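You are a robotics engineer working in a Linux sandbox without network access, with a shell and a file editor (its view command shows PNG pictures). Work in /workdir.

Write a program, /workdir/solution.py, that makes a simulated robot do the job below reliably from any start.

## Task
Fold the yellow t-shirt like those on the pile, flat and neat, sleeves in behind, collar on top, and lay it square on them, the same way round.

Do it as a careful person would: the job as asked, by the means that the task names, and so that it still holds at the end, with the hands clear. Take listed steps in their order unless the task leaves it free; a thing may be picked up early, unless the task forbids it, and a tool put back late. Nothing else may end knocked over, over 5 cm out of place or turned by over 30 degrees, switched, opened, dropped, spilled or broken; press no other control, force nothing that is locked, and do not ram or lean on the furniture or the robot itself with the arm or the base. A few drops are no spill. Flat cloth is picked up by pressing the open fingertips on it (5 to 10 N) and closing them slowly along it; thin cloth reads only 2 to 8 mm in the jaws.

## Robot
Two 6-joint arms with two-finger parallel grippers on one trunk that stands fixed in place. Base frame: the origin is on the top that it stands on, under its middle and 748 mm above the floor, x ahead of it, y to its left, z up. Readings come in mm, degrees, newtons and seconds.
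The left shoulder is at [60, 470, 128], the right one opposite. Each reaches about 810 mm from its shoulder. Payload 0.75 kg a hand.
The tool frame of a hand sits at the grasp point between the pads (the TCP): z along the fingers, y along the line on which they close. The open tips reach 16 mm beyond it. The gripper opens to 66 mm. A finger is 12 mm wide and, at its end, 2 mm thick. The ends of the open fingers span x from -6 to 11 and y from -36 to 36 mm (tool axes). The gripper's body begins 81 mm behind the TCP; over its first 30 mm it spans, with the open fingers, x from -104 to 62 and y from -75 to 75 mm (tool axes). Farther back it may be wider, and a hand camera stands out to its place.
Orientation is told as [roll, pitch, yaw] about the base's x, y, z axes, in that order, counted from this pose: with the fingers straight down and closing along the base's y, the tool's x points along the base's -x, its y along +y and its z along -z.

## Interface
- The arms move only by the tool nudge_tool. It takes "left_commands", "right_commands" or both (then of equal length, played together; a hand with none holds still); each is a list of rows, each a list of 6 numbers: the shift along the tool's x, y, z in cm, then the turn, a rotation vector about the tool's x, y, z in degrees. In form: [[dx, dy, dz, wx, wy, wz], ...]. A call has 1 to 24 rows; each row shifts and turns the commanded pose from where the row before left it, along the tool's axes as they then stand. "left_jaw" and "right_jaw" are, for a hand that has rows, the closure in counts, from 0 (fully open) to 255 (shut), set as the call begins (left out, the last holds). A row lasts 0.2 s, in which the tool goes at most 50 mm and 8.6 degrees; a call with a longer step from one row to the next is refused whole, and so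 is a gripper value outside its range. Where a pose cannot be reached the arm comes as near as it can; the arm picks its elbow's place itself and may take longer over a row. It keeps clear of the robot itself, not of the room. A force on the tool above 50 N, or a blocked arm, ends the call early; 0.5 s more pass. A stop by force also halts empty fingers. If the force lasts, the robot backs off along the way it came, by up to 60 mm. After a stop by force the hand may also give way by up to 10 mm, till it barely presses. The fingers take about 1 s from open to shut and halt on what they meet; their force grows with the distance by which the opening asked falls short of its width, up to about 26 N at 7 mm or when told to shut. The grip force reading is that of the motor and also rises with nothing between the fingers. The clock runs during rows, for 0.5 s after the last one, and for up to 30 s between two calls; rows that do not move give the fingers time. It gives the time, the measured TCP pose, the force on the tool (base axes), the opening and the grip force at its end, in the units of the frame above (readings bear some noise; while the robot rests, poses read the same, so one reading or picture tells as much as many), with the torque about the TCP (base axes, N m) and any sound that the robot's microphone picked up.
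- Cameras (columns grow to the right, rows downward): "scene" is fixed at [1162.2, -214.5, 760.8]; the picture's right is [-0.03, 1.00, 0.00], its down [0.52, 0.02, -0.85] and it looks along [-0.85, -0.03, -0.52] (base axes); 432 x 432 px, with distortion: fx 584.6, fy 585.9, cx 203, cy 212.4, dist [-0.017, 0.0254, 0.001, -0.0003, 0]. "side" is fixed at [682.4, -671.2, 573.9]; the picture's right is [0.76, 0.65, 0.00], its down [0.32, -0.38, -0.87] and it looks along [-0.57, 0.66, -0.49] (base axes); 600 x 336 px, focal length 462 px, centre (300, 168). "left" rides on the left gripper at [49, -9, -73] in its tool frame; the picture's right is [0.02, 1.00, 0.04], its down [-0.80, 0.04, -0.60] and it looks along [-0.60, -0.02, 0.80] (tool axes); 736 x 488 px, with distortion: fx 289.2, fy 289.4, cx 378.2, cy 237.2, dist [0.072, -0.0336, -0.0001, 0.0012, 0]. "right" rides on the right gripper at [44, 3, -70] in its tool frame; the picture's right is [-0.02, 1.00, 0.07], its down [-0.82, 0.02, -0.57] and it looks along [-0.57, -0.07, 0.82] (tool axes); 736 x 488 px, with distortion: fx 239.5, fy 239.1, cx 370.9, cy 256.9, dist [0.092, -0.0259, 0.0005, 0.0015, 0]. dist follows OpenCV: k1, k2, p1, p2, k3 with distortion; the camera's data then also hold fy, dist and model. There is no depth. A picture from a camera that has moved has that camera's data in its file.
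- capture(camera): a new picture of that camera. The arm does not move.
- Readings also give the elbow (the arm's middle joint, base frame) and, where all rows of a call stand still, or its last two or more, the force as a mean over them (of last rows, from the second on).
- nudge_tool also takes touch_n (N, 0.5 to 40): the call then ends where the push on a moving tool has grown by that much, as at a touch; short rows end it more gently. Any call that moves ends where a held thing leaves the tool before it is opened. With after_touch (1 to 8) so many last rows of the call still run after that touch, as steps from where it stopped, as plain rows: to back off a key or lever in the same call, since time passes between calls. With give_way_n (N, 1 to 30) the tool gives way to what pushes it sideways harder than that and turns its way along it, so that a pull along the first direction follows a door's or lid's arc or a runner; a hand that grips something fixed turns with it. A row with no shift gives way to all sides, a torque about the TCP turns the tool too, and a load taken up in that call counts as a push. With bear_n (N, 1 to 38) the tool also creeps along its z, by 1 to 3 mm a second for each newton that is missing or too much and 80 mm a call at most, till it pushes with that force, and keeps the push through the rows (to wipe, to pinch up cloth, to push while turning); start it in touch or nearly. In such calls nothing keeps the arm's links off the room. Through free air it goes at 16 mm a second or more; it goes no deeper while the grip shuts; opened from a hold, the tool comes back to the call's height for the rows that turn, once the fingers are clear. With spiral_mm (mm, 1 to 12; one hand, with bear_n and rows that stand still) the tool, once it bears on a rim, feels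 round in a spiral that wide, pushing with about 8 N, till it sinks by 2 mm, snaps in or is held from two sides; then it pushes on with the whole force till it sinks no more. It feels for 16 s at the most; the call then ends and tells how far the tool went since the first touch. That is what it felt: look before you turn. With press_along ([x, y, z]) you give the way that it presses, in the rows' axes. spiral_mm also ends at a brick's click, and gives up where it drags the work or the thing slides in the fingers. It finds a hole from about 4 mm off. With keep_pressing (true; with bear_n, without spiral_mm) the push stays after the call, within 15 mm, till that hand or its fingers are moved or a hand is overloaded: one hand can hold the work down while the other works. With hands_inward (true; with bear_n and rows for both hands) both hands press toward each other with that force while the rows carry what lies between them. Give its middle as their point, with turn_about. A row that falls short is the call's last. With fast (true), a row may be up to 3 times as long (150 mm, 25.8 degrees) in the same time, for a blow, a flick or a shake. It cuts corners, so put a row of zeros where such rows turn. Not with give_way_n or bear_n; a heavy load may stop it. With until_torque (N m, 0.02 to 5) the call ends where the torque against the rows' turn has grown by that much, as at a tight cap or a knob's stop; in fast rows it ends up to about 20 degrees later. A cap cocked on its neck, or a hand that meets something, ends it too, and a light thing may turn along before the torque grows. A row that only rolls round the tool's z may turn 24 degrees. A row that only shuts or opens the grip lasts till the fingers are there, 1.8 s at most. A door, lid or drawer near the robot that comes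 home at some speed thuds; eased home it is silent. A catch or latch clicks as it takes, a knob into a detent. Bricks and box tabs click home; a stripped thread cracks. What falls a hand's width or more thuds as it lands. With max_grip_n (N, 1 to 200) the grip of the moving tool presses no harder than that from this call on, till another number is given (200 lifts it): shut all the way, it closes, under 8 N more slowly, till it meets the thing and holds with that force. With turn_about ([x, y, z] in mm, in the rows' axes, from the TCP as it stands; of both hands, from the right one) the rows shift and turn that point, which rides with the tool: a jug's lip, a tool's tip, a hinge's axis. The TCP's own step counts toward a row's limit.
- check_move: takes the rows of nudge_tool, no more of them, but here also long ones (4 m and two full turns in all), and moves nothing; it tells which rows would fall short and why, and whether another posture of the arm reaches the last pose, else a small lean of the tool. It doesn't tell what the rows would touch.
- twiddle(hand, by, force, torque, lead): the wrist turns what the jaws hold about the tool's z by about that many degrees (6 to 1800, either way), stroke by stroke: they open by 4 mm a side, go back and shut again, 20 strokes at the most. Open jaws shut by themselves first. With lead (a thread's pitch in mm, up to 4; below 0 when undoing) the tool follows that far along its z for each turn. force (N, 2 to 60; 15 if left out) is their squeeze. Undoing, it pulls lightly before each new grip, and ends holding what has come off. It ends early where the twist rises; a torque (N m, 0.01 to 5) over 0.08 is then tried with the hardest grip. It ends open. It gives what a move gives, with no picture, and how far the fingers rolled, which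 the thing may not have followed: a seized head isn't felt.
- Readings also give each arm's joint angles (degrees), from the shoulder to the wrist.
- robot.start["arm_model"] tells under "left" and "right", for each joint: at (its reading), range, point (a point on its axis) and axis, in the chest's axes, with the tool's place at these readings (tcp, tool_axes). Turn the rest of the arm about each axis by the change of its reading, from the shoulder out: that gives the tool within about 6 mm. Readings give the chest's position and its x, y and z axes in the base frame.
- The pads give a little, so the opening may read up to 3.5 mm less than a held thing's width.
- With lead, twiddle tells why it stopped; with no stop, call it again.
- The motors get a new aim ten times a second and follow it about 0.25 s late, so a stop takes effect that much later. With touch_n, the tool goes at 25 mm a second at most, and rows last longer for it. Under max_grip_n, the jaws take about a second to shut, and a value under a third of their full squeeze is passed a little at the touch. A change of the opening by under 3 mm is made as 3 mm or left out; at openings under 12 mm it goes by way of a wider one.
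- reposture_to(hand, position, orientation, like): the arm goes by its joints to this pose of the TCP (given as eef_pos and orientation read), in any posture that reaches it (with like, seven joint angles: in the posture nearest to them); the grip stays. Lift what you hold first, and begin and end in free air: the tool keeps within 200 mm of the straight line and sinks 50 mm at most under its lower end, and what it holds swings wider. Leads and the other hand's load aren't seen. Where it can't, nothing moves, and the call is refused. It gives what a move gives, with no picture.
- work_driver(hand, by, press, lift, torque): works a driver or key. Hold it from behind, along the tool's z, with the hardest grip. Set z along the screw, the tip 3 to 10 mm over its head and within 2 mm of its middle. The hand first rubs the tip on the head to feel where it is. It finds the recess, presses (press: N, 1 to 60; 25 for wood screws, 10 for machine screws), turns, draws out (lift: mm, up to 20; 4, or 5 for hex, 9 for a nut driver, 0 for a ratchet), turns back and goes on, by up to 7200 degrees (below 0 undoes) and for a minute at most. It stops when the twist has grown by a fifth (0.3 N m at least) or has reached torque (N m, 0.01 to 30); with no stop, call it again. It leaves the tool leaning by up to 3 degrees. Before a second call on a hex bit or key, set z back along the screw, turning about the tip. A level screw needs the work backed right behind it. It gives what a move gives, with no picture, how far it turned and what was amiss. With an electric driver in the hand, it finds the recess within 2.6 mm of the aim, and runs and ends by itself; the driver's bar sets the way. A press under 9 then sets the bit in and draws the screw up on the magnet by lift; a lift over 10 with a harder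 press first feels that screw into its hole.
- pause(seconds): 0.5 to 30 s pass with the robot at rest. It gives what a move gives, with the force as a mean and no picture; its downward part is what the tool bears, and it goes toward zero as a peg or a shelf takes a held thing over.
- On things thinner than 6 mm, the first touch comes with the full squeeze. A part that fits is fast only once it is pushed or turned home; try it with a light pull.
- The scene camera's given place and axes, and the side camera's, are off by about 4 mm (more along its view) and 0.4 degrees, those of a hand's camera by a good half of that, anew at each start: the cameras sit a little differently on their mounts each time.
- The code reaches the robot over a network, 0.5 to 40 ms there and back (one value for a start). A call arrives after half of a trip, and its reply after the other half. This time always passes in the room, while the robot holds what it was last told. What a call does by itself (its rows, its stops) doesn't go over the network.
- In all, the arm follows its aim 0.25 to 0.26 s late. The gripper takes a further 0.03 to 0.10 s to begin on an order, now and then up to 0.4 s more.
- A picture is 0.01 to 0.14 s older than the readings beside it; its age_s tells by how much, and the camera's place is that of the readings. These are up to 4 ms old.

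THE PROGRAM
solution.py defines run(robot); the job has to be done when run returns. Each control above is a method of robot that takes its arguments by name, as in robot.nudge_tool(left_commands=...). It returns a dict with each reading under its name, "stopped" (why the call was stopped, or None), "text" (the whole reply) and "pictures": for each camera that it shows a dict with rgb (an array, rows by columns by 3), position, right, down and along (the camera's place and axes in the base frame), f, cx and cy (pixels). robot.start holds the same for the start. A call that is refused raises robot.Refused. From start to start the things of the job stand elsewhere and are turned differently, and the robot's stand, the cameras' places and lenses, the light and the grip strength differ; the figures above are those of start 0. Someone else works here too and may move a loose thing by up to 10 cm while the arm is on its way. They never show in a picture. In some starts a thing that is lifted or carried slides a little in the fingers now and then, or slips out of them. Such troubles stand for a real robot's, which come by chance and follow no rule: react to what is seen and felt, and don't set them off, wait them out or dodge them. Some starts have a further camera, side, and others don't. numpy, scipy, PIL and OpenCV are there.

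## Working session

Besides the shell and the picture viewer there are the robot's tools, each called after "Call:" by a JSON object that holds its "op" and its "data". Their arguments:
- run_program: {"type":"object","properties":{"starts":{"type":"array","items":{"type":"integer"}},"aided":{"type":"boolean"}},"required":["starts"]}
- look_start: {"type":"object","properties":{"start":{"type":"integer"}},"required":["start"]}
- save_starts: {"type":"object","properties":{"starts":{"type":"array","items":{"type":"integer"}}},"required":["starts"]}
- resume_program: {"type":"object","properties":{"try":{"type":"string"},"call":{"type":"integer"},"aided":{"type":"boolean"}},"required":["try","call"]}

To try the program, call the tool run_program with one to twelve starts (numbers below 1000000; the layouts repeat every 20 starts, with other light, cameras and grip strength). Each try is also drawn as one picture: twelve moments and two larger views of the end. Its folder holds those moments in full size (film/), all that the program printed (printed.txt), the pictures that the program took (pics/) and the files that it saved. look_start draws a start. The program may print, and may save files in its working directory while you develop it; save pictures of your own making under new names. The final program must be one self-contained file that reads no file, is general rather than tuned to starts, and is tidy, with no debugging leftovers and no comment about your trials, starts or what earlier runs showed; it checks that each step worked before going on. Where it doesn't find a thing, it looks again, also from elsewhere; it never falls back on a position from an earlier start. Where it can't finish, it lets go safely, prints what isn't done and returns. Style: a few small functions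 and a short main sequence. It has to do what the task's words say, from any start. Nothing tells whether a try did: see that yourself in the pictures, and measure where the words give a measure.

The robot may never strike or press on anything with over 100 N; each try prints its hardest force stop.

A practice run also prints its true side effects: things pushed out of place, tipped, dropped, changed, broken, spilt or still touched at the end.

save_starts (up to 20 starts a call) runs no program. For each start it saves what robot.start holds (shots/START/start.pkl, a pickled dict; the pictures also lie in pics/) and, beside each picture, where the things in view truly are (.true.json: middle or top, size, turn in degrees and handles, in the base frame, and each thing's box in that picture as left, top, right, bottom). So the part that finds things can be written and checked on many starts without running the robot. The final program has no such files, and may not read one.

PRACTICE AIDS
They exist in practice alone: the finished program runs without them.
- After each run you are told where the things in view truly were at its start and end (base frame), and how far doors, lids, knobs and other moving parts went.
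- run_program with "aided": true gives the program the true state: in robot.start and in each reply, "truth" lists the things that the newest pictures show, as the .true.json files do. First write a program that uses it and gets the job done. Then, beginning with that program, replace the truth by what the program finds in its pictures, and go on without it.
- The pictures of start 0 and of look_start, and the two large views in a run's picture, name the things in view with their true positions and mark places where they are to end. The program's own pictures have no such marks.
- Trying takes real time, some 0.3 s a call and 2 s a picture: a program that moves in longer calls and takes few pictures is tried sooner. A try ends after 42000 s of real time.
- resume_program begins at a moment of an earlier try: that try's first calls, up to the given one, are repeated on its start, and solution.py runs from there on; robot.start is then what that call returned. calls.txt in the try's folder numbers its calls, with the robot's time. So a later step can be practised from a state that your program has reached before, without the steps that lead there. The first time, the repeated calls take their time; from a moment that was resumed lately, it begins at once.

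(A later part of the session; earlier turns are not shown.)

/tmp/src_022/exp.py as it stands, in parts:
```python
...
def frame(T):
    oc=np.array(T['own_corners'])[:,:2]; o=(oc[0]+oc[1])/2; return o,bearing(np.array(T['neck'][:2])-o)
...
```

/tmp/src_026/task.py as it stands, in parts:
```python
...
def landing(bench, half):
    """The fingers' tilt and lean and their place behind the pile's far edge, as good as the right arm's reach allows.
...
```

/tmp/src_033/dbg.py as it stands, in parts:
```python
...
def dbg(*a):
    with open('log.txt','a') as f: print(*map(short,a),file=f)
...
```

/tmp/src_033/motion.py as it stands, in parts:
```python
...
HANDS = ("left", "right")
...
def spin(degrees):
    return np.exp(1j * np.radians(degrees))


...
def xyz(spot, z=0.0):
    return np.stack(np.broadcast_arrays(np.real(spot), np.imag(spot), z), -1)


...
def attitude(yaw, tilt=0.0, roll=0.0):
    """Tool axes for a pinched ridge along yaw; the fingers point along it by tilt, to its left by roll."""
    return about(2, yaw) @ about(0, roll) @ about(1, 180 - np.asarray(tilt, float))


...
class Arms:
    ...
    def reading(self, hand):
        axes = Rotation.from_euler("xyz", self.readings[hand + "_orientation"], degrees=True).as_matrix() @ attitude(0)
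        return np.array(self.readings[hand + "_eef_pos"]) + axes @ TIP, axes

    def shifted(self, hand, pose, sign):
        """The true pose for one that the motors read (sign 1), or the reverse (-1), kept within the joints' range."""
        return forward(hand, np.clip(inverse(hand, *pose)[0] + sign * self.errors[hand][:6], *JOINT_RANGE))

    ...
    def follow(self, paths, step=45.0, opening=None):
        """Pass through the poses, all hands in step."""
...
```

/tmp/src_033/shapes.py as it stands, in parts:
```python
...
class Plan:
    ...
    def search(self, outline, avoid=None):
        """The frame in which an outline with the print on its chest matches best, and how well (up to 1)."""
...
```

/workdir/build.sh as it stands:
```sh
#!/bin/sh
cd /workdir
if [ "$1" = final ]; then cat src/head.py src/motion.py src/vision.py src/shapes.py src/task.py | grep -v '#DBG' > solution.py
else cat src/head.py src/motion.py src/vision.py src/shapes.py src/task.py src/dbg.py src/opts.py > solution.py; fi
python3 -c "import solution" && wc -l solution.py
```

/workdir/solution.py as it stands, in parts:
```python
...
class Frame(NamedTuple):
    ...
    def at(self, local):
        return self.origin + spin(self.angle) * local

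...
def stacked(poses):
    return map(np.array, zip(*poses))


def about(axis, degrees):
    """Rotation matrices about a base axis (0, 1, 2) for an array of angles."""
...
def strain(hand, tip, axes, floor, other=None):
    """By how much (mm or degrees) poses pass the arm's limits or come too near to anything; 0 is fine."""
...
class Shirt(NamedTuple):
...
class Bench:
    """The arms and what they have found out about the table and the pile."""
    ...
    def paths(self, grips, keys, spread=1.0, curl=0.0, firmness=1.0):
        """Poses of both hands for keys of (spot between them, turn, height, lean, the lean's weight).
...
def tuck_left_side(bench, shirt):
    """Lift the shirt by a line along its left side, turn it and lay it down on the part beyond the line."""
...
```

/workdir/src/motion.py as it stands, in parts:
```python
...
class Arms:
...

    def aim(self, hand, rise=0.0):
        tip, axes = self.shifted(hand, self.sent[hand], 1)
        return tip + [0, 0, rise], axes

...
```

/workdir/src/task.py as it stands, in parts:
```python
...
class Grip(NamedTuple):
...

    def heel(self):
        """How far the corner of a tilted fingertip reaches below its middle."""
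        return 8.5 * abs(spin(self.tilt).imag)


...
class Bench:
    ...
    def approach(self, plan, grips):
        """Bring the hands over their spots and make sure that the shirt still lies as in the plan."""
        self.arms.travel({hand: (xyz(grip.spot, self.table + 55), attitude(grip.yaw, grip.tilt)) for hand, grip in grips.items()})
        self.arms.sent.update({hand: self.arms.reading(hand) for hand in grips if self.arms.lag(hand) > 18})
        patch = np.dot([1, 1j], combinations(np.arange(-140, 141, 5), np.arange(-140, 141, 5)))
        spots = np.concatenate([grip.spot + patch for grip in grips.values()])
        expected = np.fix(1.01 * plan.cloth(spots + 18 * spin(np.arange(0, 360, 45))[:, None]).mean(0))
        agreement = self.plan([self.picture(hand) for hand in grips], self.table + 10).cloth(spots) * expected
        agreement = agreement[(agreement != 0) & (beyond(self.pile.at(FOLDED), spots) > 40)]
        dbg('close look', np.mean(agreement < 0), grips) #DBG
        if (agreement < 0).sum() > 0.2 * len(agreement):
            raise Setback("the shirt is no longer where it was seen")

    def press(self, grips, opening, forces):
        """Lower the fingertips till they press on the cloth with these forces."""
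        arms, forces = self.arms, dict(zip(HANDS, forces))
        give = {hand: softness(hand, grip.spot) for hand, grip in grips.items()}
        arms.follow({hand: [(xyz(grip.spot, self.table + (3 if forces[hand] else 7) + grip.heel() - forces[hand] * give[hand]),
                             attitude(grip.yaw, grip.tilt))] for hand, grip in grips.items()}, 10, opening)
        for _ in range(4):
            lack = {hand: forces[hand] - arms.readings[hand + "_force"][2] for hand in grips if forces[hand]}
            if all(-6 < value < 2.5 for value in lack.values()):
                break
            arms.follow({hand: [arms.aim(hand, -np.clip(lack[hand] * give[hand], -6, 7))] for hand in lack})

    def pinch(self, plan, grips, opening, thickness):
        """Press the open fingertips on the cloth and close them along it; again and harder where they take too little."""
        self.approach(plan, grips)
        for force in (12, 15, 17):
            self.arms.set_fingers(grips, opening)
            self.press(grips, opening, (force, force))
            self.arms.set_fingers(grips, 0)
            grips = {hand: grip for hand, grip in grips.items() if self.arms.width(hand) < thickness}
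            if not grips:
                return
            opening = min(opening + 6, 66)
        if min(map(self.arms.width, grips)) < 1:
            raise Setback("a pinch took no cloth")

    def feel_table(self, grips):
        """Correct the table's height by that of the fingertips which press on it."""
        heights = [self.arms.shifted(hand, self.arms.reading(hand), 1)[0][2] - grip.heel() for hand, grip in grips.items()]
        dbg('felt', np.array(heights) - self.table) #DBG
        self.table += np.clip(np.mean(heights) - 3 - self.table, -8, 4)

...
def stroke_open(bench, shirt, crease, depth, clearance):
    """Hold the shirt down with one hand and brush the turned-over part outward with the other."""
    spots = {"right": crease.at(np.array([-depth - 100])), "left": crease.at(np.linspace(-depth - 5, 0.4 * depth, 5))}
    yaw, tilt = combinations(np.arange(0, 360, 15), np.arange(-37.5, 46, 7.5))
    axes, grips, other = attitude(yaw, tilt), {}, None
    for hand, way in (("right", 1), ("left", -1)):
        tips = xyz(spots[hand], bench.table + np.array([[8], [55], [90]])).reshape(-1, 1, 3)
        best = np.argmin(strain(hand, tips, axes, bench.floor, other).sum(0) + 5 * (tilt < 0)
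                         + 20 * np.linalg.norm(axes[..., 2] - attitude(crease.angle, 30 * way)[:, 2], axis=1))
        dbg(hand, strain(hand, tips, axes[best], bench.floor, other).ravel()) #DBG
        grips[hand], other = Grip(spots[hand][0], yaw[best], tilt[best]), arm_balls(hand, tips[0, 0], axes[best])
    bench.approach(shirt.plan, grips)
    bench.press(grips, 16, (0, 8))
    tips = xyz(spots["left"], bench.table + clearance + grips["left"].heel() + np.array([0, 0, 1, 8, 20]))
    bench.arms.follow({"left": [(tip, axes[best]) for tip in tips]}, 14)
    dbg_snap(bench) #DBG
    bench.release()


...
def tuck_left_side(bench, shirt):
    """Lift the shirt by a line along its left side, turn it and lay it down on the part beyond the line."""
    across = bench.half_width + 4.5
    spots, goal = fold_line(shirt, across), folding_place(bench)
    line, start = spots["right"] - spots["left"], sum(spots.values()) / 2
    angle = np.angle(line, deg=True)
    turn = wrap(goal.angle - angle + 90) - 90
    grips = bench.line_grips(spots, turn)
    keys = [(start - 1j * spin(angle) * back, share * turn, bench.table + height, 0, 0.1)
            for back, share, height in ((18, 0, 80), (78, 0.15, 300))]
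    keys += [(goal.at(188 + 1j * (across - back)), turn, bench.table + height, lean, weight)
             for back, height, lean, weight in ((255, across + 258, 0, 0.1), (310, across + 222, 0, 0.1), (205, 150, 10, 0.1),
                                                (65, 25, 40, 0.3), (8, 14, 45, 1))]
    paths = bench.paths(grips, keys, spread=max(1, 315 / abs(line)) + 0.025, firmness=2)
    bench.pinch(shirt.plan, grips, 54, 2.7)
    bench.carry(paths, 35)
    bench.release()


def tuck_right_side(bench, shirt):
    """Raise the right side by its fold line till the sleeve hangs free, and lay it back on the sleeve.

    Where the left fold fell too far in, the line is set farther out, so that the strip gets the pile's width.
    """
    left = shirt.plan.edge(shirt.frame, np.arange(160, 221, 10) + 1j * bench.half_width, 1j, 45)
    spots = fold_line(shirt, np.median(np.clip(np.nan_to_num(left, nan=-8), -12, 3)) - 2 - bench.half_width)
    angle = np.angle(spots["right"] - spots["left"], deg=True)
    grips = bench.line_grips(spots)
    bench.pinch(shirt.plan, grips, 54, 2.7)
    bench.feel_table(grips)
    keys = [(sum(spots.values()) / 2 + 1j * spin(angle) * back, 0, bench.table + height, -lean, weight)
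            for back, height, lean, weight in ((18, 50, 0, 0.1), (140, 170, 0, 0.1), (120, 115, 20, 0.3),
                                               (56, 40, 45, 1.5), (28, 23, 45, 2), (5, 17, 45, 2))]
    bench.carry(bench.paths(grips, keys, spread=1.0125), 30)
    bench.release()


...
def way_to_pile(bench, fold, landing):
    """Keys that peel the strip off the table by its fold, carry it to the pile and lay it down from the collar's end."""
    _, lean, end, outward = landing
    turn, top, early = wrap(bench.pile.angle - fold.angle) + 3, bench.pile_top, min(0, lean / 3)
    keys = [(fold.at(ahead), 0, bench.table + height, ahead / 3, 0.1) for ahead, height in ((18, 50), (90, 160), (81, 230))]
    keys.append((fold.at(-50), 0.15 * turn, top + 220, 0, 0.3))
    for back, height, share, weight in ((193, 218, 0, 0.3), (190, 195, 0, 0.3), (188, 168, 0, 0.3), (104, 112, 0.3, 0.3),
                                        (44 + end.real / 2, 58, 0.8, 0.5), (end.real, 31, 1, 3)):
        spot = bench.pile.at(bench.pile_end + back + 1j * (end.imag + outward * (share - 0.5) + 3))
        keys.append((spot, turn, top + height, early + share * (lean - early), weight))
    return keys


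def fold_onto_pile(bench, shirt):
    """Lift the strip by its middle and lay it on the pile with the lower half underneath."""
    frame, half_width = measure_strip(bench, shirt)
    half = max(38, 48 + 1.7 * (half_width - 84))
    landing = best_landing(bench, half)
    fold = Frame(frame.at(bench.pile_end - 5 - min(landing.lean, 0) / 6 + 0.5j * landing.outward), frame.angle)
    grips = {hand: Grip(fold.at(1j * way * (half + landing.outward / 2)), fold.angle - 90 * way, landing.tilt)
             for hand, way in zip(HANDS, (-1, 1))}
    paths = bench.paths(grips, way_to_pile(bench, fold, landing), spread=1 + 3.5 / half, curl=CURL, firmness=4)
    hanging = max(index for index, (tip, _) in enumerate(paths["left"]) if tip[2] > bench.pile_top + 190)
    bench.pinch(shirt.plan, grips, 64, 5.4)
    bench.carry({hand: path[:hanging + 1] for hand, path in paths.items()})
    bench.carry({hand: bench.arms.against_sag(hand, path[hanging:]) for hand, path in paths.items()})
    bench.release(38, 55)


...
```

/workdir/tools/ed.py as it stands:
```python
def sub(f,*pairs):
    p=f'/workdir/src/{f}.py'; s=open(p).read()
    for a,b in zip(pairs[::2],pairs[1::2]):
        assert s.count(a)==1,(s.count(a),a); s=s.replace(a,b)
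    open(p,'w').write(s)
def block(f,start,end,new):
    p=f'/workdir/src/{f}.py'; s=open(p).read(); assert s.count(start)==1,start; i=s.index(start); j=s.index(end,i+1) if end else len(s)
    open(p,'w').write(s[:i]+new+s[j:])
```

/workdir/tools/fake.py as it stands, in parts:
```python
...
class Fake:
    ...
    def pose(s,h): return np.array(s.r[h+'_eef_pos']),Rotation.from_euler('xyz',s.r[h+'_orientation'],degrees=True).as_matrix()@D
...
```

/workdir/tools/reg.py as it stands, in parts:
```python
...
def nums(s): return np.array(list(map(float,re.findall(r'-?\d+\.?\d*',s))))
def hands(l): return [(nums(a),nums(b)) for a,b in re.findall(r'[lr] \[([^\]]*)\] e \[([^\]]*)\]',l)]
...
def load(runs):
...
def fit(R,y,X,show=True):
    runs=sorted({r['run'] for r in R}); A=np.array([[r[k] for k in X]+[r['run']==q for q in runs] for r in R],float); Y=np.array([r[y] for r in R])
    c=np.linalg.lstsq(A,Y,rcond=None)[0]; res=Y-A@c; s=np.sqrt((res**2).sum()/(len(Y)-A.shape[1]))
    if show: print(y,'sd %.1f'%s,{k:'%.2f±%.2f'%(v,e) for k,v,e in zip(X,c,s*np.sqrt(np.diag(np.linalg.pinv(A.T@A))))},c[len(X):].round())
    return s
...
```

```bash
cd /workdir && cp -r src /tmp/src_035 && cp solution.py /tmp/solution_035.py && cat > tools/lean1.py <<'E'
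"""left hand's (twist, tilt, roll) over the last poses of the first fold, for all layouts"""
import sys,numpy as np
from multiprocessing import Pool
sys.path.insert(0,'/workdir'); sys.path.insert(0,'/workdir/tools')
import solution as S
from fake import Fake
S.dbg=lambda *a:0
class Done(Exception): pass
def one(n):
    f=Fake(n); b=S.Bench(f); b.table=f.z; b.pile=f.p; b.pile_top=f.z+60; b.half_width=81.5; b.known_table=np.r_[f.f.at(S.SHIRT),f.p.at(S.FOLDED),S.PLATES]
    S.fold_line=lambda sh,a:{'left':f.f.at(28+.93j*a),'right':f.f.at(350+1.015j*a)}
    b.pinch=lambda *a:0; b.release=lambda *a:0; out=[]
    def carry(paths,step):
        d=paths['right'][-1][0]-paths['left'][-1][0]; ang=np.degrees(np.arctan2(d[1],d[0])); out.append('%2d at %s %4.0f'%(n,paths['left'][-1][0][:2].round().astype(int),ang))
        for h in S.HANDS:
            for tip,R in [paths[h][0]]*(h=='left')+[p for p in paths[h][-6:] if p[0][2]-f.z<(100 if h=='left' else 30)]:
                z=S.about(2,-(ang if len(out)>1 else f.f.angle))@R[:,2]; out.append('%s%3.0f:%3.0f,%3.0f'%(h[0],tip[2]-f.z,np.degrees(np.arcsin(z[0])),np.degrees(np.arctan2(-z[1],-z[2]))))
        out.append('n%d strain %.0f'%(len(paths['left']),max(S.strain(h,*S.stacked(paths[h]),b.floor).max() for h in S.HANDS)))
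    b.carry=carry; S.tuck_left_side(b,S.Shirt(None,f.f,0)); return ' '.join(out)
if __name__=='__main__':
    print('\n'.join(Pool(4).map(one,[n for n in range(20) if n!=7])))
E
OMP_NUM_THREADS=1 python3 tools/lean1.py
```

```text
 0 at [367  33]  -98 l 42:  0, -0 l 75:  0, 23 l 50:  0, 23 l 25:  0, 23 l 20:  0, 23 l 14:  0, 23 r 25: -0, 38 r 20: -0, 38 r 14: -0, 38 n29 strain 0
 1 at [457  51]  -97 l 42:-25, 17 l 75:-16, 18 l 50: -9, 14 l 25:-13,  8 l 20: -6,  4 l 14:  4,  7 r 25: 13, 36 r 20: 13, 36 r 14: 13, 36 n31 strain 0
 2 at [421  33]  -98 l 42:-21, 12 l 75:-21, 11 l 50:-13, 10 l 25:-13, 10 l 20: -6,  9 l 14: -7,  1 r 25: -0, 38 r 20: -0, 38 r 14: -0, 38 n29 strain 0
 3 at [367  33]  -98 l 42: 14, 10 l 75: 10, 32 l 50: 10, 32 l 25: 10, 32 l 20: 10, 32 l 14: 10, 32 r 25:  7, 38 r 20:  7, 38 r 14:  7, 38 n31 strain 1
 4 at [367  33]  -98 l 42: -6,  9 l 75: -4, 23 l 50: -4, 23 l 25: -4, 23 l 20: -4, 23 l 14:  4, 22 r 25: -0, 38 r 20: -0, 38 r 14: -0, 38 n30 strain 0
 5 at [421  33]  -98 l 42: 14, 10 l 75: 12, 17 l 50: 12, 17 l 25: 12, 17 l 20: 12, 17 l 14: 12, 17 r 25: 15, 38 r 20: 15, 38 r 14: 15, 38 n31 strain 0
 6 at [407 -52] -112 l 42:-11, 12 l 75:-17, -2 l 50:-10, -4 l 25: -3, -7 l 20: -3, -7 l 14:  4,-10 r 25: -0, 38 r 20: -0, 38 r 14: -0, 38 n30 strain 0
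 8 at [421  33]  -98 l 42:-15, 18 l 75:-12, 24 l 50: -6, 20 l 25:  1, 17 l 20:  1, 17 l 14:  7, 13 r 25: 13, 36 r 20: 13, 36 r 14: 13, 36 n31 strain 0
 9 at [407 -34] -112 l 42:  8,  7 l 75:  7,  7 l 50:  7,  7 l 25:  7,  7 l 20: 15,  7 l 14: 15, -0 r 25:  0, 38 r 20:  0, 38 r 14:  0, 38 n30 strain 0
10 at [407 -52] -112 l 42: -7,  0 l 75:  0, -0 l 50:  0, -0 l 25:  0, -0 l 20:  7,  0 l 14:  7, -7 r 25: -0, 38 r 20: -0, 38 r 14: -0, 38 n30 strain 0
11 at [345  81]  -90 l 42:  0, -0 l 75:  0, 30 l 50:  0, 38 l 25:  0, 38 l 20:  0, 38 l 14:  0, 38 r 25: -0, 38 r 20: -0, 38 r 14: -0, 38 n29 strain 0
12 at [345  81]  -90 l 42: 14, 10 l 75: 10, 32 l 50: 10, 32 l 25: 10, 32 l 20:  2, 31 l 14:  2, 31 r 25: 15, 38 r 20: 15, 38 r 14: 15, 38 n31 strain 0
13 at [399  81]  -90 l 42:-15, 18 l 75: -3, 43 l 50: -3, 43 l 25: -3, 43 l 20:  4, 40 l 14:  9, 39 r 25:  7, 38 r 20:  7, 38 r 14:  7, 38 n31 strain 0
14 at [367  33]  -98 l 42:-13, 10 l 75:-11, 25 l 50:-11, 25 l 25:-11, 25 l 20: -4, 23 l 14: -5, 16 r 25: -0, 38 r 20: -0, 38 r 14: -0, 38 n30 strain 0
15 at [421  33]  -98 l 42:-25, 17 l 75:-12, 24 l 50: -6, 20 l 25: -9, 14 l 20:  1, 17 l 14:  7, 13 r 25:  7, 37 r 20:  7, 37 r 14:  7, 37 n31 strain 0
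16 at [424   1] -105 l 42:-21, 12 l 75:-23, -3 l 50:-23, -3 l 25:-16, -5 l 20: -9, -6 l 14:-10,-14 r 25: -0, 38 r 20: -0, 38 r 14: -0, 38 n30 strain 0
17 at [441 -90] -120 l 42:-13, 10 l 75:-17,-12 l 50:-10,-14 l 25:-11,-21 l 20: -4,-22 l 14: -5,-30 r 25: -0, 37 r 20: -0, 37 r 14: -0, 37 n30 strain 0
18 at [367  33]  -98 l 42:-19, 12 l 75: -9, 30 l 50: -9, 30 l 25: -9, 30 l 20: -2, 27 l 14:  8, 30 r 25: 15, 38 r 20: 15, 38 r 14: 15, 38 n32 strain 0
19 at [363  81]  -90 l 42:  0, -0 l 75:  0, 30 l 50:  0, 38 l 25:  0, 38 l 20:  0, 38 l 14:  0, 38 r 25: 43, 30 r 20: 43, 30 r 14: 43, 30 n31 strain 0
```

```bash
cd /workdir && python3 - <<'E'
exec(open('tools/ed.py').read())
sub('task','''(205, 150, 10, 0.1),
                                                (65, 25, 40, 0.3), (8, 14, 45, 1))]''','''(195, 150, 20, 0.3),
                                                (80, 36, 45, 3), (8, 14, 45, 1))]''')
E
./build.sh && OMP_NUM_THREADS=1 python3 tools/lean1.py | cut -c1-150
```

```text
1062 solution.py
 0 at [367  33]  -98 l 42:  0, -0 l 93:  0, 30 l 64:  0, 38 l 36:  0, 38 l 25:  0, 30 l 14:  0, 23 r 25: -0, 45 r 14: -0, 45 n28 strain 0
 1 at [457  51]  -97 l 42:-25, 17 l 93:  1, 33 l 64:  9, 39 l 36: 15, 35 l 25: 22, 31 l 14: 28, 27 r 25: 14, 44 r 14: 14, 44 n30 strain 0
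 2 at [421  33]  -98 l 42:-21, 12 l 93:-11, 25 l 64: -4, 23 l 36: -4, 23 l 25:  3, 15 l 14:  1,  7 r 25: -0, 45 r 14: -0, 45 n28 strain 0
 3 at [367  33]  -98 l 42: 14, 10 l 93: 10, 32 l 64:  9, 39 l 36:  9, 39 l 25:  9, 39 l 14: 10, 32 r 25:  7, 45 r 14:  7, 45 n30 strain 1
 4 at [367  33]  -98 l 42: -6,  9 l 93: -2, 31 l 64: -1, 38 l 36: -1, 38 l 25:  6, 37 l 14: 13, 36 r 25: -0, 45 r 14: -0, 45 n29 strain 0
 5 at [421  33]  -98 l 42: 14, 10 l 93: 10, 32 l 64: 10, 32 l 36: 10, 32 l 25: 11, 25 l 14: 12, 17 r 25: 15, 45 r 14: 15, 45 n30 strain 0
 6 at [407 -52] -112 l 42:-11, 12 l 93:  8, 21 l 64: 17, 26 l 36: 24, 24 l 25: 24, 13 l 14: 27,  2 r 25: -0, 45 r 14: -0, 45 n29 strain 0
 8 at [421  33]  -98 l 42:-15, 18 l 93:  4, 40 l 64:  4, 40 l 36: 11, 37 l 25: 18, 34 l 14: 25, 30 r 25: 14, 44 r 14: 14, 44 n30 strain 0
 9 at [407 -34] -112 l 42:  8,  7 l 93:  7, 22 l 64:  7, 22 l 36: 15, 22 l 25: 17, 13 l 14: 15, -0 r 25:  0, 45 r 14:  0, 45 n29 strain 0
10 at [407 -52] -112 l 42: -7,  0 l 93:  7, 22 l 64: 15, 23 l 36: 15, 15 l 25: 15,  7 l 14: 15, -2 r 25: -0, 45 r 14: -0, 45 n29 strain 0
11 at [345  81]  -90 l 42:  0, -0 l 93:  0, 30 l 64:  0, 38 l 36:  0, 38 l 25:  0, 38 l 14:  0, 38 r 25: -0, 45 r 14: -0, 45 n28 strain 0
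12 at [345  81]  -90 l 42: 14, 10 l 93: 10, 32 l 64:  9, 39 l 36:  9, 39 l 25:  1, 38 l 14:  1, 38 r 25: 15, 45 r 14: 15, 45 n30 strain 0
13 at [399  81]  -90 l 42:-15, 18 l 93: -6, 36 l 64: -3, 43 l 36: -0, 49 l 25:  7, 47 l 14: 14, 44 r 25:  7, 45 r 14:  7, 45 n30 strain 0
14 at [367  33]  -98 l 42:-13, 10 l 93:-10, 32 l 64: -1, 38 l 36: -1, 38 l 25:  6, 37 l 14:  9, 29 r 25: -0, 45 r 14: -0, 45 n29 strain 0
15 at [421  33]  -98 l 42:-25, 17 l 93: -9, 30 l 64:  1, 33 l 36:  9, 39 l 25: 11, 29 l 14: 13, 18 r 25:  7, 45 r 14:  7, 45 n30 strain 0
16 at [424   1] -105 l 42:-21, 12 l 93:-12, 17 l 64: -5, 16 l 36:  3, 15 l 25:  1,  7 l 14:  9,  5 r 25: -0, 45 r 14: -0, 45 n29 strain 0
17 at [441 -90] -120 l 42:-13, 10 l 93:  0, -0 l 64:  7, -1 l 36: 15, -3 l 25: 13,-10 l 14:  7,-23 r 25: -0, 45 r 14: -0, 45 n29 strain 0
18 at [367  33]  -98 l 42:-19, 12 l 93: -3, 43 l 64: -3, 43 l 36:  4, 40 l 25:  1, 33 l 14:  8, 30 r 25: 15, 45 r 14: 15, 45 n31 strain 0
19 at [363  81]  -90 l 42:  0, -0 l 93:  0, 30 l 64:  0, 38 l 36:  0, 38 l 25:  0, 38 l 14:  0, 38 r 25: 43, 30 r 14: 43, 30 n30 strain 0
```

```bash
cd /workdir && python3 - <<'E'
import sys; sys.path.insert(0,'tools')
from reg import *
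R=load('026 027 031 032 033'.split())
for r in R:
    for k in 'top low hem neck'.split(): r[k+'0']=r[k]-r['perr']
    r['sc']=r['hem']-r['top']; r['skew']=r['top']-r['low']; r['cm']=(r['hem0']+r['top0'])/2; r['nsc']=r['hem']-r['neck']
for y in 'top hem skew sc nsc cm'.split():
    fit(R,y,['dalong','dz','prnt','turn','lean','perr'])
for y in 'top skew'.split():
  for X in (['turn'],['pang'],['px'],['pang','px'],['pang','px','lean'],['dalong','turn'],['dalong','prnt','turn'],['dalong','prnt','px','lean']): fit(R,y,X)
K='dalong dz prnt turn lean px pang dw2 dz2'.split(); print(K); print(np.corrcoef([[r[k] for r in R] for k in K]))
for n in range(20):
    Q=[r for r in R if r['n']%20==n]
    if Q: print(n,'turn %4.0f px %3.0f lean %3.0f'%(Q[0]['turn'],Q[0]['px'],Q[0]['lean']),*[k+' '+str([int(round(r[k])) for r in Q]) for k in ('top','low','hem','dalong')])
E
```

```text
top sd 6.7 {'dalong': '-0.23±0.36', 'dz': '0.18±0.24', 'prnt': '0.24±0.26', 'turn': '-0.20±0.05', 'lean': '0.04±0.03', 'perr': '-0.48±0.33'} [-11. -11. -14.  -9. -14.]
hem sd 10.7 {'dalong': '-1.75±0.58', 'dz': '-0.48±0.38', 'prnt': '-0.30±0.41', 'turn': '-0.04±0.08', 'lean': '-0.04±0.05', 'perr': '0.10±0.53'} [-15. -15. -15. -10.  -9.]
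skew sd 8.1 {'dalong': '-0.24±0.44', 'dz': '0.22±0.29', 'prnt': '-0.02±0.31', 'turn': '-0.21±0.06', 'lean': '0.03±0.04', 'perr': '-0.47±0.41'} [ -8. -10. -13.  -7. -12.]
sc sd 12.1 {'dalong': '-1.51±0.66', 'dz': '-0.65±0.44', 'prnt': '-0.53±0.47', 'turn': '0.17±0.09', 'lean': '-0.07±0.06', 'perr': '0.58±0.60'} [-4. -5. -1. -1.  5.]
nsc sd 15.0 {'dalong': '-2.50±0.81', 'dz': '-0.90±0.54', 'prnt': '-1.56±0.58', 'turn': '0.24±0.12', 'lean': '-0.07±0.07', 'perr': '1.32±0.75'} [-7. -5. -2. -0.  5.]
cm sd 6.5 {'dalong': '-0.99±0.35', 'dz': '-0.15±0.24', 'prnt': '-0.03±0.25', 'turn': '-0.12±0.05', 'lean': '-0.00±0.03', 'perr': '-1.19±0.33'} [-13. -13. -15.  -9. -12.]
top sd 6.6 {'turn': '-0.20±0.04'} [-10. -10. -13.  -7. -12.]
top sd 6.8 {'pang': '-0.19±0.04'} [37. 37. 35. 40. 36.]
top sd 7.3 {'px': '0.03±0.01'} [-5. -5. -8. -3. -8.]
top sd 6.8 {'pang': '-0.15±0.05', 'px': '0.01±0.01'} [28. 28. 25. 30. 26.]
top sd 6.8 {'pang': '-0.06±0.10', 'px': '0.03±0.02', 'lean': '0.06±0.06'} [6. 7. 3. 9. 4.]
top sd 6.7 {'dalong': '-0.05±0.35', 'turn': '-0.20±0.04'} [-10. -11. -13.  -7. -12.]
top sd 6.7 {'dalong': '-0.08±0.35', 'prnt': '0.25±0.24', 'turn': '-0.20±0.04'} [-10. -10. -13.  -8. -13.]
top sd 6.6 {'dalong': '-0.23±0.35', 'prnt': '0.53±0.25', 'px': '0.05±0.01', 'lean': '0.12±0.03'} [-11. -10. -14.  -9. -13.]
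skew sd 7.9 {'turn': '-0.20±0.05'} [ -7.  -9. -11.  -5. -10.]
skew sd 8.0 {'pang': '-0.19±0.05'} [42. 40. 38. 43. 39.]
skew sd 8.4 {'px': '0.03±0.01'} [-3. -5. -7. -2. -6.]
skew sd 7.9 {'pang': '-0.15±0.06', 'px': '0.02±0.01'} [30. 28. 25. 30. 27.]
skew sd 7.8 {'pang': '0.01±0.12', 'px': '0.05±0.02', 'lean': '0.11±0.07'} [ -9. -11. -13.  -8. -12.]
skew sd 8.0 {'dalong': '-0.09±0.42', 'turn': '-0.20±0.05'} [ -7.  -9. -12.  -6. -10.]
skew sd 8.1 {'dalong': '-0.09±0.43', 'prnt': '0.02±0.29', 'turn': '-0.20±0.05'} [ -7.  -9. -12.  -6. -10.]
skew sd 7.8 {'dalong': '-0.25±0.42', 'prnt': '0.30±0.30', 'px': '0.05±0.01', 'lean': '0.12±0.04'} [ -9. -10. -13.  -8. -12.]
['dalong', 'dz', 'prnt', 'turn', 'lean', 'px', 'pang', 'dw2', 'dz2']
[[ 1.    0.03  0.1  -0.1   0.13  0.05 -0.15  0.29 -0.24]
 [ 0.03  1.    0.17  0.55 -0.05 -0.32  0.52  0.45  0.1 ]
 [ 0.1   0.17  1.    0.08 -0.32  0.02  0.26  0.23 -0.04]
 [-0.1   0.55  0.08  1.   -0.2  -0.61  0.91  0.62 -0.31]
 [ 0.13 -0.05 -0.32 -0.2   1.   -0.46 -0.43 -0.22 -0.07]
 [ 0.05 -0.32  0.02 -0.61 -0.46  1.   -0.52 -0.3   0.21]
 [-0.15  0.52  0.26  0.91 -0.43 -0.52  1.    0.63 -0.23]
 [ 0.29  0.45  0.23  0.62 -0.22 -0.3   0.63  1.   -0.18]
 [-0.24  0.1  -0.04 -0.31 -0.07  0.21 -0.23 -0.18  1.  ]]
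0 turn  -79 px 338 lean  15 top [0] low [-7] hem [2] dalong [-1]
1 turn  -30 px 164 lean -22 top [-6, 6, -8] low [0, -1, 5] hem [-22, 5, 0] dalong [-2, -7, -9]
2 turn  -61 px 215 lean  45 top [4, -4] low [3, 0] hem [-2, 2] dalong [-9, -7]
3 turn  -71 px 405 lean -30 top [1, 0] low [-2, -4] hem [26, 12] dalong [-10, -4]
4 turn  -79 px 222 lean  45 top [15, 18, 10] low [-1, 2, -2] hem [0, 1, 10] dalong [-6, -3, -6]
5 turn  -75 px 495 lean -60 top [4, 13, 2] low [-1, 10, -6] hem [20, 20, -3] dalong [-8, -5, -2]
6 turn  -79 px 247 lean  45 top [8, 8, 16, 4, 0] low [2, -5, -5, -1, 0] hem [-3, -20, -2, 14, -12] dalong [-4, -3, -7, -3, -5]
8 turn  -39 px 157 lean  15 top [4, -22, -6, -8, -5] low [-3, -4, -8, -3, -12] hem [14, -8, 12, 12, 38] dalong [-4, -5, -8, -7, -8]
9 turn  -66 px 339 lean  45 top [4, 10, 6] low [-8, -6, -4] hem [6, -7, 10] dalong [-6, -8, -7]
10 turn  -98 px 260 lean  45 top [13, -4, -4] low [0, -2, -4] hem [4, 16, -2] dalong [-7, -7, -4]
11 turn  -92 px 292 lean  30 top [12] low [-4] hem [7] dalong [-7]
12 turn  -73 px 373 lean -45 top [-1, 14, 6, 8, 7, 2] low [-14, -4, -1, -4, -5, -6] hem [16, -4, 0, -5, 3, 6] dalong [-7, -6, -4, -9, -4, -5]
13 turn  -67 px 100 lean  45 top [2, -4, 1] low [0, -2, 1] hem [4, -19, -11] dalong [-6, -4, -2]
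14 turn  -78 px 351 lean   8 top [6] low [1] hem [-1] dalong [-4]
15 turn  -39 px 137 lean  -8 top [2, -2, -8, -2] low [0, 6, 0, -7] hem [-1, 1, 2, 8] dalong [-11, -6, -11, -6]
16 turn  -40 px 183 lean  -8 top [10, -15, -8, 2, -1, 4] low [-7, -1, 2, 0, -4, 0] hem [-10, -17, -8, -4, 4, -16] dalong [-1, -3, -3, -5, -8, -3]
17 turn  -31 px 208 lean   8 top [-10, 4, -4, 1] low [-2, -8, 1, -4] hem [-2, -6, -8, 2] dalong [-1, -5, -5, -4]
18 turn  -36 px 165 lean -30 top [-9, -4] low [2, -5] hem [-6, 10] dalong [-11, -11]
19 turn  -93 px 428 lean -45 top [0, -2] low [0, 2] hem [-4, -6] dalong [-8, -6]
```

```bash
cd /workdir && cat > tools/reg12.py <<'E'
import sys; sys.path.insert(0,'tools')
from reg import *
for s in (1,-1):
  R=[]
  for run in sys.argv[1:]:
    for d in glob.glob(f'/workdir/runs/{run}_*'):
      try:
        L=open(d+'/log.txt').read().split('\n'); Ts=[i for i,l in enumerate(L) if l.startswith('   T')]; it=Ts[-4 if s>0 else -3]
        i0=max(i for i in range(it) if L[i].startswith('close')); ip=max(i for i in range(i0,it) if re.search(r'w 5\d\.\d.*w 5\d\.\d',L[i]))
        (pl,el),(pr,er)=hands(L[ip]); u=(pr-pl)*[1,1,0]; u/=np.linalg.norm(u); w=-s*np.cross(u,[0,0,1])
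        (l2,el2),(r2,er2)=hands(L[it-1]); W=list(map(float,re.findall(r'w (\S+)',L[it-1])))
        ed=nums([x for x in L if x.startswith('edges')][-1]); e=ed[3:6] if s>0 else ed[6:9]; e=e-s*ed[2]
        ln=nums(L[max(i for i in range(it) if L[i].startswith('line'))]); g=nums(L[i0])[1:]
        R.append(dict(run=run,n=d[-3:],hem=e[0],mid=e[1],sh=e[2],lw=el@w,rw=er@w,lu=el@u,ru=er@u,lz=el2[2],rz=er2[2],wl=W[0],wr=W[1],ll=abs(ln[1]),lr=abs(ln[3]),tl=g[3],tr=g[7]))
      except Exception as x: pass
  print(s,len(R),{k:'%.1f±%.1f'%(np.mean([r[k] for r in R]),np.std([r[k] for r in R])) for k in R[0] if k not in('run','n')})
  fit(R,'hem',[]);fit(R,'hem',['lw','lz','wl','ll','tl']);fit(R,'sh',[]);fit(R,'sh',['rw','rz','wr','lr','tr'])
E
python3 tools/reg12.py 026 027 031 032 033
```

```text
1 59 {'hem': '80.5±5.2', 'mid': '79.7±5.3', 'sh': '84.1±6.6', 'lw': '-3.0±1.6', 'rw': '0.8±2.0', 'lu': '0.5±2.6', 'ru': '4.7±1.5', 'lz': '0.0±4.7', 'rz': '1.3±1.4', 'wl': '3.6±0.7', 'wr': '3.7±0.6', 'll': '75.7±2.3', 'lr': '83.8±6.4', 'tl': '-8.9±18.5', 'tr': '3.2±9.5'}
hem sd 5.3 {} [81. 82. 79. 80. 80.]
hem sd 5.1 {'lw': '-0.36±0.58', 'lz': '0.20±0.19', 'wl': '1.58±1.26', 'll': '0.54±0.30', 'tl': '0.02±0.04'} [35. 34. 32. 32. 33.]
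sh sd 5.6 {} [88. 86. 82. 78. 87.]
sh sd 5.2 {'rw': '0.90±0.38', 'rz': '-0.12±0.49', 'wr': '-1.91±1.27', 'lr': '-0.13±0.12', 'tr': '-0.22±0.08'} [105. 104.  99.  96. 105.]
-1 59 {'hem': '76.0±6.1', 'mid': '75.7±6.2', 'sh': '80.6±6.8', 'lw': '-3.2±1.3', 'rw': '-3.5±1.3', 'lu': '2.0±2.1', 'ru': '-1.9±1.7', 'lz': '-1.5±7.0', 'rz': '2.2±1.9', 'wl': '3.8±0.6', 'wr': '3.8±0.7', 'll': '83.9±3.7', 'lr': '92.3±4.6', 'tl': '0.0±0.0', 'tr': '0.0±0.0'}
hem sd 6.0 {} [78. 74. 75. 74. 79.]
hem sd 5.3 {'lw': '0.06±0.61', 'lz': '0.18±0.11', 'wl': '0.78±1.18', 'll': '0.78±0.22', 'tl': '-0.00±nan'} [10.  7.  8.  7.  9.]
sh sd 6.1 {} [84. 80. 77. 77. 85.]
sh sd 4.1 {'rw': '0.14±0.45', 'rz': '0.85±0.31', 'wr': '-0.14±0.85', 'lr': '1.16±0.16', 'tr': '-0.00±nan'} [-28. -27. -27. -27. -27.]/workdir/tools/reg.py:37: RuntimeWarning: invalid value encountered in sqrt
  if show: print(y,'sd %.1f'%s,{k:'%.2f±%.2f'%(v,e) for k,v,e in zip(X,c,s*np.sqrt(np.diag(np.linalg.pinv(A.T@A))))},c[len(X):].round())
```

```bash
cd /workdir && python3 - <<'E'
import sys; sys.path.insert(0,'tools')
from reg import *
R=load('026 027 031 032 033'.split())
for r in R:
    L=open(glob.glob(f"runs/{r['run']}_start{r['n']}")[0]+'/log.txt').read().split('\n'); e=nums([x for x in L if x.startswith('edges 1')][-1]+' 80 80 80')
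    r['h1'],r['m1'],r['s1']=e[3:6]; ln=nums([x for x in L if x.startswith('line')][-1]); r['ll'],r['lr']=-ln[1],-ln[3]; r['W']=r['L']+r['Rr']; r['FW']=r['FL']+r['FR']
R=[r for r in R if r['s1']<110]
print({k:'%.1f±%.1f'%(np.mean([r[k] for r in R]),np.std([r[k] for r in R])) for k in 'h1 m1 s1 ll lr shw hemw midw W FW'.split()})
for y in ('shw','W','FW'):
    fit(R,y,[]); fit(R,y,['s1','m1','lr'])
fit(R,'W',['shw','midw']); fit(R,'hemw',[]); fit(R,'hemw',['h1','m1','ll']); fit(R,'midw',[]); fit(R,'midw',['h1','m1','s1','ll'])
for q in ('032','033'): print(q,[(int(r['h1']),int(r['m1']),int(r['s1']),int(r['lr']),int(r['shw']),int(r['W'])) for r in R if r['run']==q])
E
```

```text
{'h1': '68.4±7.8', 'm1': '71.6±4.5', 's1': '78.2±4.3', 'll': '83.9±3.7', 'lr': '92.3±4.6', 'shw': '167.4±9.5', 'hemw': '159.2±8.0', 'midw': '157.2±7.6', 'W': '181.3±12.7', 'FW': '186.5±10.7'}
shw sd 7.1 {} [174. 168. 161. 158. 175.]
shw sd 5.9 {'s1': '0.47±0.26', 'm1': '0.67±0.28', 'lr': '1.57±0.32'} [-61. -60. -61. -64. -62.]
W sd 11.4 {} [184. 182. 180. 170. 190.]
W sd 10.9 {'s1': '0.26±0.48', 'm1': '0.98±0.51', 'lr': '1.61±0.59'} [-61. -56. -52. -63. -57.]
FW sd 9.2 {} [193. 189. 184. 176. 191.]
FW sd 8.1 {'s1': '0.28±0.35', 'm1': '0.75±0.37', 'lr': '1.85±0.43'} [-60. -57. -56. -64. -65.]
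W sd 10.4 {'shw': '0.29±0.34', 'midw': '0.51±0.37'} [50. 52. 54. 47. 56.]
hemw sd 8.0 {} [161. 159. 157. 157. 162.]
hemw sd 6.1 {'h1': '0.35±0.18', 'm1': '0.78±0.38', 'll': '1.26±0.33'} [-23. -26. -25. -26. -27.]
midw sd 6.5 {} [162. 157. 154. 151. 162.]
midw sd 5.2 {'h1': '0.05±0.15', 'm1': '0.79±0.36', 's1': '0.26±0.23', 'll': '1.33±0.29'} [-30. -35. -35. -38. -34.]
032 [(76, 77, 78, 85, 155, 157), (64, 66, 65, 94, 167, 179), (71, 69, 70, 92, 153, 170), (73, 70, 74, 88, 151, 164), (69, 70, 75, 89, 168, 175), (71, 73, 81, 87, 163, 164), (48, 65, 82, 91, 159, 175), (62, 63, 64, 94, 151, 158), (68, 78, 80, 83, 160, 182), (70, 68, 73, 92, 153, 172), (66, 70, 74, 90, 159, 173), (68, 69, 78, 92, 160, 175)]
033 [(66, 70, 82, 101, 186, 201), (66, 75, 73, 95, 173, 178), (68, 70, 80, 99, 176, 187), (75, 72, 81, 94, 172, 177), (73, 78, 83, 91, 178, 192), (80, 77, 85, 91, 167, 204), (65, 72, 81, 96, 175, 178), (72, 73, 75, 95, 171, 186), (61, 66, 74, 98, 173, 195), (68, 70, 81, 98, 178, 192), (59, 70, 80, 100, 177, 205), (71, 69, 78, 99, 174, 187)]
```

```bash
cd /workdir && python3 - <<'E'
exec(open('tools/ed.py').read())
sub('task','(80, 36, 45, 3), (8, 14, 45, 1))]','(74, 36, 40, 2.5), (8, 14, 40, 0.5))]',
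'''    def pinch(self, plan, grips, opening, thickness):
        """Press the open fingertips on the cloth and close them along it; again and harder where they take too little."""
        self.approach(plan, grips)
''','''    def lined_up(self, grips, opening):
        """Press once, and return the grips turned against the angle by which the yielding arms have missed their line."""
        self.press(grips, opening, (12, 12))
        left, right = (complex(*self.arms.tip(hand)[:2]) for hand in HANDS)
        miss = np.clip(np.angle((right - left) / (grips["right"].spot - grips["left"].spot), deg=True), -6, 6)
        dbg('miss', miss) #DBG
        middle = (grips["left"].spot + grips["right"].spot) / 2
        grips = {hand: grip._replace(spot=middle + (grip.spot - middle) * spin(-miss)) for hand, grip in grips.items()}
        self.arms.follow({hand: [grip.pose(self.table + 45)] for hand, grip in grips.items()}, 20)
        return grips

    def pinch(self, grips, opening, thickness):
        """Press the open fingertips on the cloth and close them along it; again and harder where they take too little."""
''',
'''    def heel(self):''','''    def pose(self, height):
        return xyz(self.spot, height), attitude(self.yaw, self.tilt)

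    def heel(self):''',
'''{hand: (xyz(grip.spot, self.table + 55), attitude(grip.yaw, grip.tilt)) for hand, grip in grips.items()}''','''{hand: grip.pose(self.table + 55) for hand, grip in grips.items()}''',
'''        arms.follow({hand: [(xyz(grip.spot, self.table + (3 if forces[hand] else 7) + grip.heel() - forces[hand] * give[hand]),
                             attitude(grip.yaw, grip.tilt))] for hand, grip in grips.items()}, 10, opening)''',
'''        arms.follow({hand: [grip.pose(self.table + (3 if forces[hand] else 7) + grip.heel() - forces[hand] * give[hand])]
                     for hand, grip in grips.items()}, 10, opening)''',
'self.arms.shifted(hand, self.arms.reading(hand), 1)[0][2]','self.arms.tip(hand)[2]',
'''firmness=2)
    bench.pinch(shirt.plan, grips, 54, 2.7)''','''firmness=2)
    bench.approach(shirt.plan, grips)
    bench.pinch(grips, 54, 2.7)''',
'''    bench.pinch(shirt.plan, grips, 54, 2.7)''','''    bench.approach(shirt.plan, grips)
    bench.pinch(grips, 54, 2.7)''',
'''    bench.pinch(shirt.plan, grips, 64, 5.4)''','''    bench.approach(shirt.plan, grips)
    bench.pinch(bench.lined_up(grips, 64), 64, 5.4)''',
'0.5j * landing.outward), frame.angle)','0.5j * landing.outward), frame.angle + 2)',
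'np.median(np.clip(np.nan_to_num(left, nan=-8), -12, 3)) - 2 - bench.half_width','0.6 * np.median(np.clip(np.nan_to_num(left, nan=-9), -15, 3)) - 4 - bench.half_width',
'''        spot = bench.pile.at(bench.pile_end + back + 1j * (end.imag + outward * (share - 0.5) + 3))
''','''        aside = end.imag + outward * (share - 0.5) + 4 + (1 - share) * np.interp(turn, (-80, -35), (-7, 2))
        spot = bench.pile.at(bench.pile_end + back + 1j * aside)
''')
sub('motion','''    def aim(self, hand, rise=0.0):''','''    def tip(self, hand):
        return self.shifted(hand, self.reading(hand), 1)[0]

    def aim(self, hand, rise=0.0):''')
E
./build.sh && sed -i 's/b.pinch=lambda \*a:0;/b.pinch=b.approach=lambda *a:0;/' tools/lean1.py && OMP_NUM_THREADS=1 python3 tools/lean1.py | cut -c1-100 | sed -n '2,3p;7,10p;16,17p'; (OMP_NUM_THREADS=1 python3 tools/fake.py 5 & OMP_NUM_THREADS=1 python3 tools/fake.py 8 & wait); grep -h "miss \|strain\|SETB" /tmp/fake5/log.txt /tmp/fake8/log.txt | sed 's/leans.*strain//'
```

```text
1082 solution.py
 1 at [457  51]  -97 l 42:-25, 17 l 93: -2, 27 l 64: -2, 27 l 36:  4, 23 l 25: -3, 10 l 14:  4,  7 r
 2 at [421  33]  -98 l 42:-21, 12 l 93:-12, 17 l 64:-12, 17 l 36: -5, 16 l 25: -6,  9 l 14: -7,  1 r
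 6 at [407 -52] -112 l 42:-11, 12 l 93:  5, 14 l 64:  5, 14 l 36: 12, 12 l 25:  7, -3 l 14:  4,-10 r
 8 at [421  33]  -98 l 42:-15, 18 l 93:  1, 33 l 64:  1, 33 l 36:  8, 30 l 25:  7, 23 l 14: 13, 18 r
 9 at [407 -34] -112 l 42:  8,  7 l 93:  7, 22 l 64:  7, 22 l 36:  7, 15 l 25: 15,  7 l 14: 15, -0 r
10 at [407 -52] -112 l 42: -7,  0 l 93:  0, 15 l 64:  7, 15 l 36:  7,  7 l 25:  7,  0 l 14:  7, -7 r
16 at [424   1] -105 l 42:-21, 12 l 93:-12, 17 l 64: -5, 16 l 36:  3, 15 l 25:  1,  7 l 14: -1, -7 r
17 at [441 -90] -120 l 42:-13, 10 l 93:  0, -0 l 64:  7, -1 l 36:  6, -9 l 25:  5,-16 l 14: -5,-30 r
5 clock 264.5 cpu 15
Not done: the shirt sticks out over the edge of the pile
8 clock 303.1 cpu 16
left  0.00
right  0.00
left  0.00
right  0.00
left  0.00
right  0.00
miss -0.00
left  0.00
right  0.00
left  0.00
right  0.00
left  0.00
right  0.00
miss 0.00
```

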